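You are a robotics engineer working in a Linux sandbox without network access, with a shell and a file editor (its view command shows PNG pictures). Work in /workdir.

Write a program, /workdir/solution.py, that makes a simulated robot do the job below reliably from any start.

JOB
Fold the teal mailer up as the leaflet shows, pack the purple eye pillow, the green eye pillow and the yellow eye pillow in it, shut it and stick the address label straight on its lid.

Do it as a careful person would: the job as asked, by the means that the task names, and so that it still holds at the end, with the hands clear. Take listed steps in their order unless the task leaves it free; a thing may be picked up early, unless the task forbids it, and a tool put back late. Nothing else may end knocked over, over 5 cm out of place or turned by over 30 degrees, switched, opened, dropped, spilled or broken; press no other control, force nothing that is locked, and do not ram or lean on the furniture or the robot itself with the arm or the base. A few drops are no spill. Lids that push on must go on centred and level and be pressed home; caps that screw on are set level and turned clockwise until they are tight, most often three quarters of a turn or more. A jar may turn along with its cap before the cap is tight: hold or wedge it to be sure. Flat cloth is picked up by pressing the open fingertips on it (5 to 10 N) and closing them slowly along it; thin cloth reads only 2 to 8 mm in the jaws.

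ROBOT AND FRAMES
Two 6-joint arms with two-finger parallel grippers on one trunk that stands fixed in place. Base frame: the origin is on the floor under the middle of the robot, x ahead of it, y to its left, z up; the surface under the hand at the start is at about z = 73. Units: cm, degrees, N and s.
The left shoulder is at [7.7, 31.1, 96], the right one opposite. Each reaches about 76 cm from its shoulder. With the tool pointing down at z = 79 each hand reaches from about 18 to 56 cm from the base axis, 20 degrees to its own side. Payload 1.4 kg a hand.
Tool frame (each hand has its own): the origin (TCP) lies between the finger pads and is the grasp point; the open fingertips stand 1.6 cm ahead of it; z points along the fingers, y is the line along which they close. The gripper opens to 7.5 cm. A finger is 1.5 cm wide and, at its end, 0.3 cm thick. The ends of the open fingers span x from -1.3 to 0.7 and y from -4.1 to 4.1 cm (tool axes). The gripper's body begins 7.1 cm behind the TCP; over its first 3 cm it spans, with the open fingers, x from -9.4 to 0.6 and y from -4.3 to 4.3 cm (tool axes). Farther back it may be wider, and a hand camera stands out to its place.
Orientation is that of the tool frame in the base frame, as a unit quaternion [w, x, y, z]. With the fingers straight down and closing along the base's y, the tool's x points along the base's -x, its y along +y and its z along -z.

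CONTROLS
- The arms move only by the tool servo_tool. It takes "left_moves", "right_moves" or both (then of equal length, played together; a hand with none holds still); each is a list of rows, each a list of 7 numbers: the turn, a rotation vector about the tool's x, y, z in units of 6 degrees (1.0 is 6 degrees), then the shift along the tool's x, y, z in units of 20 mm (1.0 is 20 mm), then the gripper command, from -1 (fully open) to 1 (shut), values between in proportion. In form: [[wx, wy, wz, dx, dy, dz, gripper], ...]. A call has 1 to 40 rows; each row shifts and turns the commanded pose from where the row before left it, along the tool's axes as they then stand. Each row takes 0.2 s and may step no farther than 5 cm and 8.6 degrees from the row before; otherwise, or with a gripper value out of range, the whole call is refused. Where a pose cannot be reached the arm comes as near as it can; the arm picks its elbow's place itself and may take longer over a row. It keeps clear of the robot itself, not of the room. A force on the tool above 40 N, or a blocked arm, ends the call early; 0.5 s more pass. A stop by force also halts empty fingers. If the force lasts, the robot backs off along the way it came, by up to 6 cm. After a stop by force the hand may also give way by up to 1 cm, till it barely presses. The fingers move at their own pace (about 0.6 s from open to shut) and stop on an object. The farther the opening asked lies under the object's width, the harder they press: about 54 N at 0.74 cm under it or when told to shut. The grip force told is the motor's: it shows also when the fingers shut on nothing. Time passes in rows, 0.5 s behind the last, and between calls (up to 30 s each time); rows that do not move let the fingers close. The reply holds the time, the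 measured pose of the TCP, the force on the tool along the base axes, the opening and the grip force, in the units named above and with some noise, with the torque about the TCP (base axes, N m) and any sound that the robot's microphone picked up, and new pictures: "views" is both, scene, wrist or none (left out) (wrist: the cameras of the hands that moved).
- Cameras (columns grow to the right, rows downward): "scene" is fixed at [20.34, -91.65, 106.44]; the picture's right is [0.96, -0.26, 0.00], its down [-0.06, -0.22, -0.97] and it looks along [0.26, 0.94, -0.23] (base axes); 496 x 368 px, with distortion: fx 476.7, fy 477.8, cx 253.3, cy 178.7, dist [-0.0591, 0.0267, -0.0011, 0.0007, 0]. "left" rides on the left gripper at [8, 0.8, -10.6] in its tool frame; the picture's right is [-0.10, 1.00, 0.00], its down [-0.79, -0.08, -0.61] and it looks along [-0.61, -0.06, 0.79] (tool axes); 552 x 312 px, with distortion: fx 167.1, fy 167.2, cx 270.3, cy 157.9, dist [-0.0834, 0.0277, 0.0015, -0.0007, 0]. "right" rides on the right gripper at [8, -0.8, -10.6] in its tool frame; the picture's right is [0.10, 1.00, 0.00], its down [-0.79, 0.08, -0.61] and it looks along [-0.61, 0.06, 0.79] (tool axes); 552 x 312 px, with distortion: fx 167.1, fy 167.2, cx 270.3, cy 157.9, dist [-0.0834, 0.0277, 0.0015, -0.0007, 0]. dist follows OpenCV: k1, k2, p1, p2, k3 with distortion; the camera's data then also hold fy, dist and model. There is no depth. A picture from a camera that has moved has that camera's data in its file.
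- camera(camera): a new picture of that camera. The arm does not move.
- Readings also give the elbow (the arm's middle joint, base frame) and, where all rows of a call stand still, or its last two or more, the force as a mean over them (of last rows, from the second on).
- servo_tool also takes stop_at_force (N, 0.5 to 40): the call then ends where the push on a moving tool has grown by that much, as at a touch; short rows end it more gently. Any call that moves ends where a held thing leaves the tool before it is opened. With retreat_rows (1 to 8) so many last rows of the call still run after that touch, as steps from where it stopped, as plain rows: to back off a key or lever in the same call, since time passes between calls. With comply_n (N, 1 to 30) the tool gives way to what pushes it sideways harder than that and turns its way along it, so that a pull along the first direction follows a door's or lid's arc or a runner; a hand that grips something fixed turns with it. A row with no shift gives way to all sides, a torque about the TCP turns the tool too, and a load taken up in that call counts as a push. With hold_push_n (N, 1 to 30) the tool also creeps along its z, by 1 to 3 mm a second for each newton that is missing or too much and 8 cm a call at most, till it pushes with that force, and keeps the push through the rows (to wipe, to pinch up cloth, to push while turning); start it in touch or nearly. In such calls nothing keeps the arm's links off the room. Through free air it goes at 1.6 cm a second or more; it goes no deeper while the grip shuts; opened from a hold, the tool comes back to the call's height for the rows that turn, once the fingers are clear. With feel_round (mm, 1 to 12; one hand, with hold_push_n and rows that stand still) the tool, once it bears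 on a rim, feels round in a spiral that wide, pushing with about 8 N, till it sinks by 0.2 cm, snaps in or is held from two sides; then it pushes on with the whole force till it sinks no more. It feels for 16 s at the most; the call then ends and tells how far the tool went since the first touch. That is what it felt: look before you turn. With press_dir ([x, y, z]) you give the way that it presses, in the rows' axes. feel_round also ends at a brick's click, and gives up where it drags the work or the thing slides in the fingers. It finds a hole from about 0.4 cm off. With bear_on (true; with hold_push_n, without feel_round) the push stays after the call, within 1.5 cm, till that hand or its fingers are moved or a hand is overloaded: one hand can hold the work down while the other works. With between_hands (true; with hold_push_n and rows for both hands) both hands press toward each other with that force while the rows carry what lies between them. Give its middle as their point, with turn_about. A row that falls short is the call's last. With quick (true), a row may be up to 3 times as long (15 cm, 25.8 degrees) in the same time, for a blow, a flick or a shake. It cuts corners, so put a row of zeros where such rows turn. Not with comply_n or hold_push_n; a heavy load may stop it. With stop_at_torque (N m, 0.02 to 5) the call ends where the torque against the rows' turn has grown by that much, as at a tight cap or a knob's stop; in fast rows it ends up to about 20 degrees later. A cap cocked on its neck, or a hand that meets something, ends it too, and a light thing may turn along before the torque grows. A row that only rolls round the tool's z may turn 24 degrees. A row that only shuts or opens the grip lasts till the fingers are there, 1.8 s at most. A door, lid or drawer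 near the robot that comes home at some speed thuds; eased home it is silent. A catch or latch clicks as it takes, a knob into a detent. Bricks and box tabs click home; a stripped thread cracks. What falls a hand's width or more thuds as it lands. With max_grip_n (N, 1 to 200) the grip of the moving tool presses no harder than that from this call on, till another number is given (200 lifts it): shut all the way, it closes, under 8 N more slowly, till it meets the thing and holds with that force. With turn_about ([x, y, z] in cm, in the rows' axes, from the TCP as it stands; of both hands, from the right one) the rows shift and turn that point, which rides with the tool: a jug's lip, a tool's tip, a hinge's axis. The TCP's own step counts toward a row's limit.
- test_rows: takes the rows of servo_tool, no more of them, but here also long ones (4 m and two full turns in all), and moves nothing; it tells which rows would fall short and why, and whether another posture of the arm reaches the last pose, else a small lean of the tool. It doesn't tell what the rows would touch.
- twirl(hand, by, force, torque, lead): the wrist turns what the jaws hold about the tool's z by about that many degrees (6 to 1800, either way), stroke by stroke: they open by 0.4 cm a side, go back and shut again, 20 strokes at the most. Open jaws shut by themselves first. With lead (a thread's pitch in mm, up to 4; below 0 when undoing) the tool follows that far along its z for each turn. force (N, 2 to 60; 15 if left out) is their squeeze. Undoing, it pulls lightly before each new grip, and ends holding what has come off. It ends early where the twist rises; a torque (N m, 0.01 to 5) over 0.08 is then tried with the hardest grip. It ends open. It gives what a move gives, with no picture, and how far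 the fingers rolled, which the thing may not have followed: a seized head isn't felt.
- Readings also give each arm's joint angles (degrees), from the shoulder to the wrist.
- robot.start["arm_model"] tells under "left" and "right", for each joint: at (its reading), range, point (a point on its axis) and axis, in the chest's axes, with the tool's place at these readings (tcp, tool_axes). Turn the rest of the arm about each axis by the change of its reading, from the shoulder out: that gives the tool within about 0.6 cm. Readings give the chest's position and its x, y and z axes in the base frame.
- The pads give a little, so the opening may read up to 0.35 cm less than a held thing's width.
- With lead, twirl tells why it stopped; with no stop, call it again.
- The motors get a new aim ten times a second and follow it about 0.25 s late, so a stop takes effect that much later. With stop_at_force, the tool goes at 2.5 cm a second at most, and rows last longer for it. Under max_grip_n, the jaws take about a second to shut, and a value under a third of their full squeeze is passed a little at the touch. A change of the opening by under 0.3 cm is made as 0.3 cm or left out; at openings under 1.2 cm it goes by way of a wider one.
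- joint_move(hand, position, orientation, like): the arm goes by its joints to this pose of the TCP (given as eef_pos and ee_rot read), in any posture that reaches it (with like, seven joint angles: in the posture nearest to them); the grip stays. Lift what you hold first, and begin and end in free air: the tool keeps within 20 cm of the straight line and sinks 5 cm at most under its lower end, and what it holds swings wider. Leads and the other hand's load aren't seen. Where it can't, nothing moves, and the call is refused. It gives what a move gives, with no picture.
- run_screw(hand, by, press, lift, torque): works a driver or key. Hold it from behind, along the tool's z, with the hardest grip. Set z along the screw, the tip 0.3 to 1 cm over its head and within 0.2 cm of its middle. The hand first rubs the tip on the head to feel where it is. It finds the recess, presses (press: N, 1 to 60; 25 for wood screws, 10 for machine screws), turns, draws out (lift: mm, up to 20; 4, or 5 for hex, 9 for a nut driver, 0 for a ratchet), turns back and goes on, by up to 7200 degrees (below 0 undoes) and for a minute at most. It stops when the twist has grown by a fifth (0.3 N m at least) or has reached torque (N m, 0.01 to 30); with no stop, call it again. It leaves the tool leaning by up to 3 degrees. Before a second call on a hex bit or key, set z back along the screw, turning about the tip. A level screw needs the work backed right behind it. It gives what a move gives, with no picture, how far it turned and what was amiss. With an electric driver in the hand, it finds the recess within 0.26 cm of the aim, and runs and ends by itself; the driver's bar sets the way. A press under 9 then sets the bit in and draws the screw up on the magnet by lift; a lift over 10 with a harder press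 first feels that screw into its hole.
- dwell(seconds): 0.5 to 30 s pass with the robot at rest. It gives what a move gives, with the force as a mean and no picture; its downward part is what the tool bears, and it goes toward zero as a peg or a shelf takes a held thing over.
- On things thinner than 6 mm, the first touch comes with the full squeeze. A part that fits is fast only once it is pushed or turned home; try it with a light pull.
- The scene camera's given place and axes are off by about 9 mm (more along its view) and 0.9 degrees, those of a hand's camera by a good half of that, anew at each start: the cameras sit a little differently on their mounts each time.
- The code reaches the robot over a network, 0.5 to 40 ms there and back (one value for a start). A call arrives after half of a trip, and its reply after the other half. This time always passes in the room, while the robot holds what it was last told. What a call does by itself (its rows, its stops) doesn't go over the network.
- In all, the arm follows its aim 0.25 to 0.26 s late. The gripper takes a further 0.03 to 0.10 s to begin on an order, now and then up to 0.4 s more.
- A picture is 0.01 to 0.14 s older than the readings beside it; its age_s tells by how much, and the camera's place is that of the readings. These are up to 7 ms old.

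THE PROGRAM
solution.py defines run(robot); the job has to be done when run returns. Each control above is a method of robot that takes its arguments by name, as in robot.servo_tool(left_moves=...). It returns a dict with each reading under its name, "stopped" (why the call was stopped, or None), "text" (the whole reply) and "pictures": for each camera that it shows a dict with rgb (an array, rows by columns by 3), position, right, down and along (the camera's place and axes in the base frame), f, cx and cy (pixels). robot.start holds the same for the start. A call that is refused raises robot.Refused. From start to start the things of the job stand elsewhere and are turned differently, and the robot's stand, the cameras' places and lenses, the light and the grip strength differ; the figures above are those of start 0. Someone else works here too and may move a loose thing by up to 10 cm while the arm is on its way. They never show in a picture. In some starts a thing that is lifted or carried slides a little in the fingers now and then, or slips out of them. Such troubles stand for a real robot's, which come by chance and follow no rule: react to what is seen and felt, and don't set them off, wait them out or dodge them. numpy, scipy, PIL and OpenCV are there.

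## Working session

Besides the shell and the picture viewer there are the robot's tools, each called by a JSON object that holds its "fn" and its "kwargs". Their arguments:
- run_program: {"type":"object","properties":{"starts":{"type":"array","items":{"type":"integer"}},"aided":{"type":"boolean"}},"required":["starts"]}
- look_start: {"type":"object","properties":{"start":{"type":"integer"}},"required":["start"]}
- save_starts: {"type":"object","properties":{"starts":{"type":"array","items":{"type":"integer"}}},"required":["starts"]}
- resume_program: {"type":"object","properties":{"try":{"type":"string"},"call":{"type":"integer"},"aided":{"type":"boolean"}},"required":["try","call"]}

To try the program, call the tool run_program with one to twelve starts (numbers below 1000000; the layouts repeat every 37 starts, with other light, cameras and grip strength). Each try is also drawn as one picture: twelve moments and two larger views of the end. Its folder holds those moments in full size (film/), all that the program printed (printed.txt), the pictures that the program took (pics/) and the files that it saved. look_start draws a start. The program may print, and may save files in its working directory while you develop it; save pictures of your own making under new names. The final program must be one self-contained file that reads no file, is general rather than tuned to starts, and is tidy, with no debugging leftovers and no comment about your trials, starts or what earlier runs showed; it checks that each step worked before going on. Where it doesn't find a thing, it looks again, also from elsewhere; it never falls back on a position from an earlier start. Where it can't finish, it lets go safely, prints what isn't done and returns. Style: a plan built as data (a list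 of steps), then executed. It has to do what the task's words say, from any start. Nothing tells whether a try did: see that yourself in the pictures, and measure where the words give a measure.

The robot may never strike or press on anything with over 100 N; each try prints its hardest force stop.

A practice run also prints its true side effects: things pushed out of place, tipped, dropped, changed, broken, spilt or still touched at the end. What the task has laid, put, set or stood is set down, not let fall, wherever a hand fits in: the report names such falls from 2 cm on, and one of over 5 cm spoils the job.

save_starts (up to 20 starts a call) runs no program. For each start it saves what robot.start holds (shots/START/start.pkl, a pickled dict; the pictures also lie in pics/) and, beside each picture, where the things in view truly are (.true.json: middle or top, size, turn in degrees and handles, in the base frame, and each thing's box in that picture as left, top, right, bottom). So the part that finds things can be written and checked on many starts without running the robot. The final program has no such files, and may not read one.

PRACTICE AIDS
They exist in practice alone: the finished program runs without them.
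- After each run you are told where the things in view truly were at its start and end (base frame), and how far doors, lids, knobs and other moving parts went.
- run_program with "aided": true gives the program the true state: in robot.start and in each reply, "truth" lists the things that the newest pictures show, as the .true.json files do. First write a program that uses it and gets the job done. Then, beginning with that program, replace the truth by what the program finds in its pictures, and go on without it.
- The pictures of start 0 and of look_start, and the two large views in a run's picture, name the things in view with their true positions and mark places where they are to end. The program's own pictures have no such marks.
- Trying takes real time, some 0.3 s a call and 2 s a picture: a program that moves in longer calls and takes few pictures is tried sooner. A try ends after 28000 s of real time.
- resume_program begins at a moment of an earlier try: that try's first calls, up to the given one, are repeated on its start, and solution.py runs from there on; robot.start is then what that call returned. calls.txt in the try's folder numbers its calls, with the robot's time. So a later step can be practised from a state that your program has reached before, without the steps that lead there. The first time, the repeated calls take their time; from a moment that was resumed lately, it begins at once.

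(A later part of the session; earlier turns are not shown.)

```bash
cd /workdir && ls && wc -l src/*.py *.py && cat src/1_geometry.py src/2_arms.py
```

```text
__pycache__
ba.py
box.py
build.py
cal.py
cal2.py
cam.py
colfit.py
core.py
crop.py
design.py
dp.py
dry.py
ex.py
fit.py
fitk.py
flat.py
kin.py
last.sh
lay.py
lg.sh
lib.py
mock.py
mont.py
old
ops.py
pics
poses.pkl
prog.py
runs
shots
solution.py
src
start0
t1.py
t2.py
t3.py
t4.py
t5.py
t6.py
t7.py
t8.py
tab.py
tab2.py
tips.py
v
viz.py
   125 src/1_geometry.py
   281 src/2_arms.py
   123 src/3_card.py
   262 src/4_sight.py
   114 src/5_eyes.py
   102 src/6_things.py
   248 src/7a_poses.py
   144 src/7b_moves.py
     5 src/9_plan.py
    24 ba.py
    45 box.py
     4 build.py
    43 cal.py
    48 cal2.py
    20 cam.py
    23 colfit.py
   226 core.py
     8 crop.py
    47 design.py
    37 dp.py
    23 dry.py
    15 ex.py
    66 fit.py
    18 fitk.py
    19 flat.py
    41 kin.py
    36 lay.py
   104 lib.py
    34 mock.py
    12 mont.py
   326 ops.py
  1404 prog.py
    12 solution.py
    20 t1.py
    21 t2.py
    13 t3.py
    27 t4.py
    20 t5.py
    20 t6.py
    13 t7.py
     6 t8.py
    18 tab.py
    24 tab2.py
    39 tips.py
    12 viz.py
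  4272 total
"""Fold the teal mailer, pack the three eye pillows in it, shut it and label it.

The flat mailer first serves as a calibration pattern for the arms and cameras. From then on a hinged model of the
card is fitted to the pictures after each step. Lengths are in cm, angles in degrees and forces in N.
"""
import copy
import itertools
import re

import cv2
import numpy as np
from scipy.optimize import minimize
from scipy.spatial import cKDTree
from scipy.spatial.transform import Rotation

TABLE = 73.0
LEFT, RIGHT = HANDS = 'left', 'right'
SIDE = {LEFT: 1, RIGHT: -1}
OTHER = {LEFT: RIGHT, RIGHT: LEFT}
EX, EY, EZ = np.eye(3)
ZERO = np.zeros(3)
DOWN = np.diag([-1., 1, -1])


class Trouble(Exception):
    """A step did not work."""


# ---------------------------------------------------------------- geometry

def vec(*values):
    return np.array(values, float)


def sind(a):
    return np.sin(np.radians(a))


def cosd(a):
    return np.cos(np.radians(a))


def norm(v):
    return np.linalg.norm(v, axis=-1)


def unit(v):
    v = np.asarray(v, float)
    return v / (norm(v)[..., None] + 1e-12)


def wrap(a, period=360):
    return (a + period / 2) % period - period / 2


def ramp(x, *pairs):
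    """The polyline through x0, y0, x1, y1, ... at x."""
    return np.interp(x, pairs[::2], pairs[1::2])


def from_rotvec(v):
    return Rotation.from_rotvec(np.array(v, float)).as_matrix()


def to_rotvec(R):
    return Rotation.from_matrix(R).as_rotvec()


def rot(axis, degrees):
    return from_rotvec(np.multiply.outer(np.radians(degrees), unit(axis)))


def flip(R):
    return np.swapaxes(R, -1, -2)


def apply(R, v):
    return (R @ np.asarray(v, float)[..., None])[..., 0]


def frame(z, x=None, y=None):
    """The orientation with this z axis whose x (or y) axis lies nearest to the one given."""
    z = unit(z)
    y = unit(np.cross(z, x) if y is None else y - z * (y @ z))
    return np.column_stack([np.cross(y, z), y, z])


def tip(y=0., x=-.3):
    """A point at the end of the fingers, in the tool frame."""
    return vec(x, y, 1.55)


class Way:
    """A waypoint: the tool point `at` is at p, with orientation R and opening o, exerting force F and torque T."""

    def __init__(self, p, R, o=None, at=ZERO, F=ZERO, T=ZERO, joint=False):
        self.p, self.R, self.o, self.at, self.F, self.T, self.joint = p, R, o, at, F, T, joint

    def point(self, at=ZERO):
        return self.p + self.R @ (at - self.at)

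    def but(self, shift=ZERO, **changes):
        way = copy.copy(self)
        way.__dict__.update({'p': self.p + shift, 'joint': False, **changes})
        return way

    def slack(self, shift=ZERO, **changes):
        return self.but(shift, **{'F': ZERO, 'T': ZERO, **changes})

    def turned(self, about, R):
        return self.but(p=about + R @ (self.p - about), R=R @ self.R)


class Block:
    """An obstacle, to be passed at a distance of `room`."""

    def __init__(self, centre, yaw, size, room=1.):
        self.centre, self.yaw, self.half, self.room = vec(*centre), yaw, vec(*size) / 2, room
        self.R = rot(EZ, yaw)

    def distance(self, points):
        d = np.abs((points - self.centre) @ self.R) - self.half
        return norm(np.maximum(d, 0)) + np.minimum(d.max(-1), 0)


# ---------------------------------------------------------------- the arms

STIFFNESS = vec(80, 80, 80, 10, 10, 10)
PLAY = vec(.22, .32, .3, .28, .3, .25)
RANGE = vec((-148, 173), (-88, 118), (22, 175), (-88, 88), (2, 178), (-118, 118))
UPPER, FORE, LINK, WRIST = 26.4, vec(-6, 0, 24.5), 7.39, vec(4.4, 0, 16.63)
FINGER, PALM, MOTOR, CAMERA, JOINT, FOREARM, UPPER_ARM = range(7)
# Spread of the errors of joint zeros, tool shift and turn, shoulder shift and turn, and joint scales.
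ERROR_SPREAD = np.repeat([3, .1, .3, .7, .6, .8], [6, 3, 3, 3, 3, 6])


def hand_balls(opening, side):
    """Balls (x, y, z, radius, part) that fill the hand, in the tool frame."""
    balls = []
    for z, back, thick in ((1.3, -.9, .35), (0, -1.6, .6), (-1.5, -2.6, 1), (-3, -4, 1.4), (-4.5, -5.6, 1.9),
                           (-6, -7.6, 2.4)):
        r = max(thick / 2, .3)
        balls += [(x, k * (opening + thick) / 2, z, r, FINGER)
                  for k in (-1, 1) for x in np.linspace(back + r, .6 - r, max(2, int((.6 - back) / 1.2)))]
    balls += [(x, y, -8.6, 1.6, PALM) for x in (-7.9, -5.5, -3.3, -.9) for y in (-3.3, -1.1, 1.1, 3.3)]
    balls += [(-4.4, 0, z, 3, MOTOR) for z in (-12, -14.5, -17, -19)]
    balls += [(x, 0, -11, 1, CAMERA) for x in (0, 2, 4, 6)] + [(8.5, .8 * side, -11.2, 1.8, CAMERA)]
    return np.array(balls)


class Arm:
    """Kinematics of one arm, both as its motors read it and as it truly stands."""

    def __init__(self, chest, hand):
        self.side = SIDE[hand]
        self.base = vec(*chest) + vec(6, 30 * self.side, 0)
        self.errors, self.offset, self.load = np.zeros(len(ERROR_SPREAD)), ZERO, np.zeros((0, 5))

    def chain(self, q):
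        """Tool place and orientation as read, and a point on and the direction of each joint's axis."""
        q, k = np.moveaxis(q, -1, 0), self.side
        R1 = rot(EZ, -k * q[0])
        R2, R3, R4 = (R1 @ rot(EY, a) for a in np.cumsum(q[1:4], 0))
        R = R4 @ rot(EX, k * (90 - q[4])) @ rot(EZ, -k * q[5])
        P2 = self.base + 2 * R1[..., 0]
        P3 = P2 + UPPER * R2[..., 2]
        P4 = P3 + R3 @ FORE
        P5 = P4 + LINK * R4[..., 2]
        points = np.stack([P2 * 0 + self.base, P2, P3, P4, P5, P5], -2)
        axes = np.stack([-k * R1[..., 2], R1[..., 1], R1[..., 1], R1[..., 1], -k * R4[..., 0], -k * R[..., 2]], -2)
        return P5 + R @ WRIST, R, points, axes

    def inverse(self, p, R):
        """The joint angles at which the tool is read at this pose."""
        C, k, fore = p - R @ WRIST - self.base, self.side, norm(FORE)
        yaw = np.degrees(np.arctan2(C[..., 1], C[..., 0]))
        M = rot(EZ, -yaw) @ R
        pitch = np.degrees(np.arctan2(M[..., 0, 2], M[..., 2, 2]) + np.pi / 4) % 360 - 45
        r, z = norm(C[..., :2]) - 2 - LINK * sind(pitch), C[..., 2] - LINK * cosd(pitch)
        bend = np.arccos(np.clip((r * r + z * z - UPPER ** 2 - fore ** 2) / (2 * UPPER * fore), -1, 1))
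        q2 = np.degrees(np.arctan2(r, z) - np.arctan2(fore * np.sin(bend), UPPER + fore * np.cos(bend)))
        q3 = np.degrees(bend - np.arctan2(FORE[0], FORE[2]))
        q5 = 90 + k * np.degrees(np.arcsin(np.clip(M[..., 1, 2], -1, 1)))
        q6 = -k * np.degrees(np.arctan2(M[..., 1, 0], M[..., 1, 1]))
        return np.stack([-k * yaw, q2, q3, pitch - q2 - q3, q5, q6], -1)

    def true(self, q, errors=None):
        """Where the tool truly is at these joint readings."""
        e, offset = (self.errors, self.offset) if errors is None else (errors, ZERO)
        p, R = self.chain(q + e[:6] + e[18:] * (q - vec(30, 40, 95, 40, 90, 0)) / 57)[:2]
        lean, foot = from_rotvec(np.radians(e[15:18])), self.base - 4.1 * EZ
        R = lean @ R
        return foot + offset + e[12:15] + (p - foot) @ lean.T + R @ e[6:9], R @ from_rotvec(np.radians(e[9:12]))

    def solve(self, p, R):
        """The joint readings at which the tool truly has this pose."""
        aim_p, aim_R = p, R
        for _ in range(5):
            q = self.inverse(aim_p, aim_R)
            got_p, got_R = self.true(q)
            aim_p, aim_R = aim_p + p - got_p, R @ flip(got_R) @ aim_R
        return q

    def nearest(self, p, R, at=ZERO):
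        """As solve, but within the joints' ranges: the tool point `at` keeps its place and the orientation gives."""
        q, low, high = self.solve(p, R), RANGE[:, 0] + 2.5, RANGE[:, 1] - 2.5
        if ((q >= low) & (q <= high)).all():
            return q
        for _ in range(12):
            q = np.clip(q, low, high)
            (got_p, got_R), (points, axes) = self.true(q), self.chain(q)[2:]
            place = got_p + got_R @ at
            miss = np.concatenate([p + R @ at - place, 2 * to_rotvec(R @ flip(got_R))], -1)
            J = np.concatenate([np.cross(axes, place[..., None, :] - points), 2 * axes], -1)
            free = np.ones(q.shape, bool)
            for _ in range(3):
                K = J * free[..., None]
                step = np.linalg.solve(K @ flip(K) + .02 * np.eye(6), K @ miss[..., None])[..., 0]
                free &= ~((q <= low) & (step < 0) | (q >= high) & (step > 0))
            q = q + np.clip(np.degrees(step) * free, -15, 15)
        return np.clip(q, low, high)

    def joints(self, way):
        return self.nearest(way.point(), way.R, way.at)

    def miss(self, q, way):
        """By how many cm and degrees the tool misses a waypoint."""
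        p, R = self.true(q)
        return norm(way.p - p - R @ way.at), np.degrees(norm(to_rotvec(way.R @ R.T)))

    @staticmethod
    def margin(q):
        return np.minimum(q - RANGE[:, 0], RANGE[:, 1] - q).min(-1)

    def sag(self, q, way, share):
        """How far the soft joints must be commanded beyond q to exert that share of a waypoint's load."""
        p, R, points, axes = self.chain(q)
        levers = np.cross(axes, (p + R @ way.at)[..., None, :] - points) / 100
        return np.degrees((levers @ way.F + axes @ way.T) * share / STIFFNESS)

    def balls(self, q, opening):
        """Centres, radii and parts of balls that fill the arm."""
        p, R = self.true(q)
        points, axes = (np.moveaxis(a, -2, 0)[..., None, :] for a in self.chain(q)[2:])
        hand, t = np.r_[hand_balls(opening, self.side), self.load], np.linspace(0, 1, 8)[:, None]
        along = unit(points[3] - points[2])
        knee = points[2] + along * 1.4 + np.cross(along, axes[2]) * 5.8
        centres = [p[..., None, :] + hand[:, :3] @ flip(R), points[4] + self.side * 5.45 * axes[4], points[3],
                   knee + (points[3] - knee) * t, points[1] + (points[2] - points[1]) * t]
        return (np.concatenate(centres, -2), np.r_[hand[:, 3], 3.4, 4, [3.3] * 8, [3.8] * 8],
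                np.r_[hand[:, 4], JOINT, JOINT, [FOREARM] * 8, [UPPER_ARM] * 8])


def clearance(balls, other=None, card=None, blocks=None, fingers=False):
    """Room to spare at each posture, by obstacle. The fingers may touch the card unless `fingers` is set."""
    C, r, part = balls
    room = {'table': np.where(part > FINGER, C[..., 2] - 1.2, 999) - TABLE,
            'shelf': np.hypot(np.maximum(C[..., 0] - 16.5, 0), np.maximum(C[..., 2] - 83.4, 0)) - 1.8,
            'shoulder': norm(np.maximum(np.abs(np.abs(C) - vec(8, 30, 90)) - vec(7, 5, 9), 0)) - 1.2}
    room['shelf'][..., part >= FOREARM] = room['shoulder'][..., part >= JOINT] = 99
    if other is not None:
        room['arm'] = (norm(C[..., None, :] - other[0]) - other[1]).min(-1) - 2.2
    if card is not None:
        room['card'] = np.where(fingers | (part > FINGER), card.query(C)[0] - .5, 99)
    for name, block in (blocks or {}).items():
        room[name] = block.distance(C) - block.room
    return {name: (d - r).min(-1) for name, d in room.items()}


class Driver:
    """Leads the arms through waypoints, allowing for their calibration, softness and friction."""

    def __init__(self, robot):
        self.robot, self.last, self.clicks = robot, robot.start, 0
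        self.arm = {h: Arm(robot.start['chest position'], h) for h in HANDS}
        self.command, self.way, self.aim, self.lead, self.trim = {}, {}, {}, {}, {}
        for h in HANDS:
            self.restart(h, self.opening(h))

    def reading(self, h):
        return vec(*self.last[h + '_eef_pos']), Rotation.from_quat(np.roll(self.last[h + '_ee_rot'], -1)).as_matrix()

    def q(self, h):
        return self.arm[h].inverse(*self.reading(h))

    def pose(self, h):
        return self.arm[h].true(self.q(h))

    def point(self, h, at):
        p, R = self.pose(h)
        return p + R @ at

    def opening(self, h):
        return self.last[h + '_opening']

    def balls(self, h):
        return self.arm[h].balls(self.q(h), self.opening(h))

    def restart(self, h, opening):
        """Go on from where the arm is."""
        self.command[h], self.aim[h], self.way[h] = self.reading(h), self.q(h), Way(*self.pose(h), opening)
        self.lead[h], self.trim[h] = np.zeros(6), np.zeros(6)

    def recalibrate(self, h, errors):
        self.arm[h].errors = errors
        self.way[h] = Way(*self.arm[h].true(self.aim[h]), self.way[h].o)

    def set_offset(self, h, offset):
        self.way[h], self.arm[h].offset = self.way[h].but(offset - self.arm[h].offset), offset

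    def heard(self, reply):
        self.last = reply
        self.clicks += reply['text'].count('click')
        return reply

    def wait(self, seconds):
        self.heard(self.robot.dwell(seconds=seconds))

    def leg(self, h, end, q_end, rows):
        """The poses to command, row by row, on the way to the next waypoint."""
        arm, start, t = self.arm[h], self.way[h], np.arange(1, rows + 1)[:, None] / rows
        if end.joint:
            Q, self.trim[h] = self.aim[h] + (q_end - self.aim[h]) * t, np.zeros(6)
        else:
            R = start.R @ from_rotvec(to_rotvec(start.R.T @ end.R) * t)
            Q = arm.nearest(start.point(end.at) * (1 - t) + end.p * t - R @ end.at, R, end.at)
        lead = []
        for step in np.diff(Q, axis=0, prepend=[self.aim[h]]):
            self.lead[h] = np.clip(self.lead[h] + 1.5 * step, -PLAY, PLAY)
            lead.append(self.lead[h])
        self.way[h], self.aim[h] = end, q_end
        places, turns = arm.chain(Q + lead + self.trim[h] + arm.sag(Q, start, 1 - t) + arm.sag(Q, end, t))[:2]
        return [(p, R, end.o) for p, R in zip(places, turns)]

    def goals(self, ways, speed, turn):
        ends = {h: [self.arm[h].joints(w) for w in ws] for h, ws in ways.items()}
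        for h, ws in ways.items():
            if any((self.arm[h].miss(q, w) > vec(1.5, 25)).any() for q, w in zip(ends[h], ws)):
                raise Trouble(f'the {h} hand cannot reach')
        goals = {h: [] for h in ways}
        for i in range(len(next(iter(ways.values())))):
            seconds = .2
            for h, ws in ways.items():
                a, b = self.way[h], ws[i]
                seconds = max(seconds, np.abs(ends[h][i] - self.aim[h]).max() / max(turn, 40), norm(b.F - a.F) / 20,
                              norm(b.p - a.point(b.at)) / speed, np.degrees(norm(to_rotvec(a.R.T @ b.R))) / turn)
            for h, ws in ways.items():
                end = ws[i].but(o=self.way[h].o if ws[i].o is None else ws[i].o, joint=ws[i].joint)
                goals[h] += self.leg(h, end, ends[h][i], int(np.ceil(seconds * 5 - 1e-3)))
        return goals

    def rows(self, goals):
        """The servo rows that lead through these commanded poses, and the goal that each row serves."""
        rows, now, serves = {h: [] for h in goals}, dict(self.command), []
        for i in range(len(next(iter(goals.values())))):
            steps = {h: (g[i][0] - now[h][0], to_rotvec(now[h][1].T @ g[i][1])) for h, g in goals.items()}
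            n = int(max(max(norm(d) / 4.8, np.degrees(norm(w)) / 8.4) for d, w in steps.values())) + 1
            serves += [i] * n
            for h, (d, w) in steps.items():
                grip = np.clip(1 - goals[h][i][2] / 3.75, -1, 1)
                rows[h] += [np.r_[np.degrees(w) / 6 / n, d @ now[h][1] @ from_rotvec(w * j / n) / n / 2, grip].tolist()
                            for j in range(n)]
                now[h] = goals[h][i][:2]
        return rows, serves

    def move(self, ways, speed=10, turn=35, hold=0, grip=None):
        """Move one hand, or both together, through a waypoint or a list of them."""
        ways = {h: w if isinstance(w, list) else [w] for h, w in ways.items()}
        goals = {h: g + g[-1:] * hold for h, g in self.goals(ways, speed, turn).items()}
        options, before = {'max_grip_n': grip} if grip else {}, dict(self.command)
        for _ in range(6):
            rows, serves = self.rows(goals)
            for first in range(0, len(serves), 40):
                part = {h + '_moves': r[first:first + 40] for h, r in rows.items()}
                reply = self.heard(self.robot.servo_tool(**part, **options))
                stop = reply['stopped'] or ('a pose is out of reach' if 'out of reach' in reply['text'] else '')
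                if stop:
                    break
            if not stop:
                self.command.update({h: g[-1][:2] for h, g in goals.items()})
                return
            row = re.search(r'row (\d+)', stop)
            if 'held thing' not in stop or not row:
                break
            # Card that is let go of on purpose ends the call too: play the remaining rows.
            done = serves[min(first + int(row[1]) - 1, len(serves) - 1)]
            goals = {h: g[done:] for h, g in goals.items()}
            remaining = len(next(iter(goals.values())))
            for h in HANDS:
                self.command[h] = self.reading(h)
                goals.setdefault(h, [(*before[h], self.way[h].o)] * remaining)
        for h in HANDS:
            self.restart(h, self.way[h].o)
        raise Trouble(stop)

    def settle(self, h, tolerance=.15):
        """Trim away what the hand has come to rest off its waypoint."""
        way = self.way[h]
        for _ in range(3):
            miss, twist = self.arm[h].miss(self.q(h), Way(*self.arm[h].true(self.aim[h])))
            if miss < tolerance and twist < 6 * tolerance:
                break
            self.trim[h] = self.trim[h] + self.aim[h] - self.q(h)
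            self.move({h: way.but()})
```

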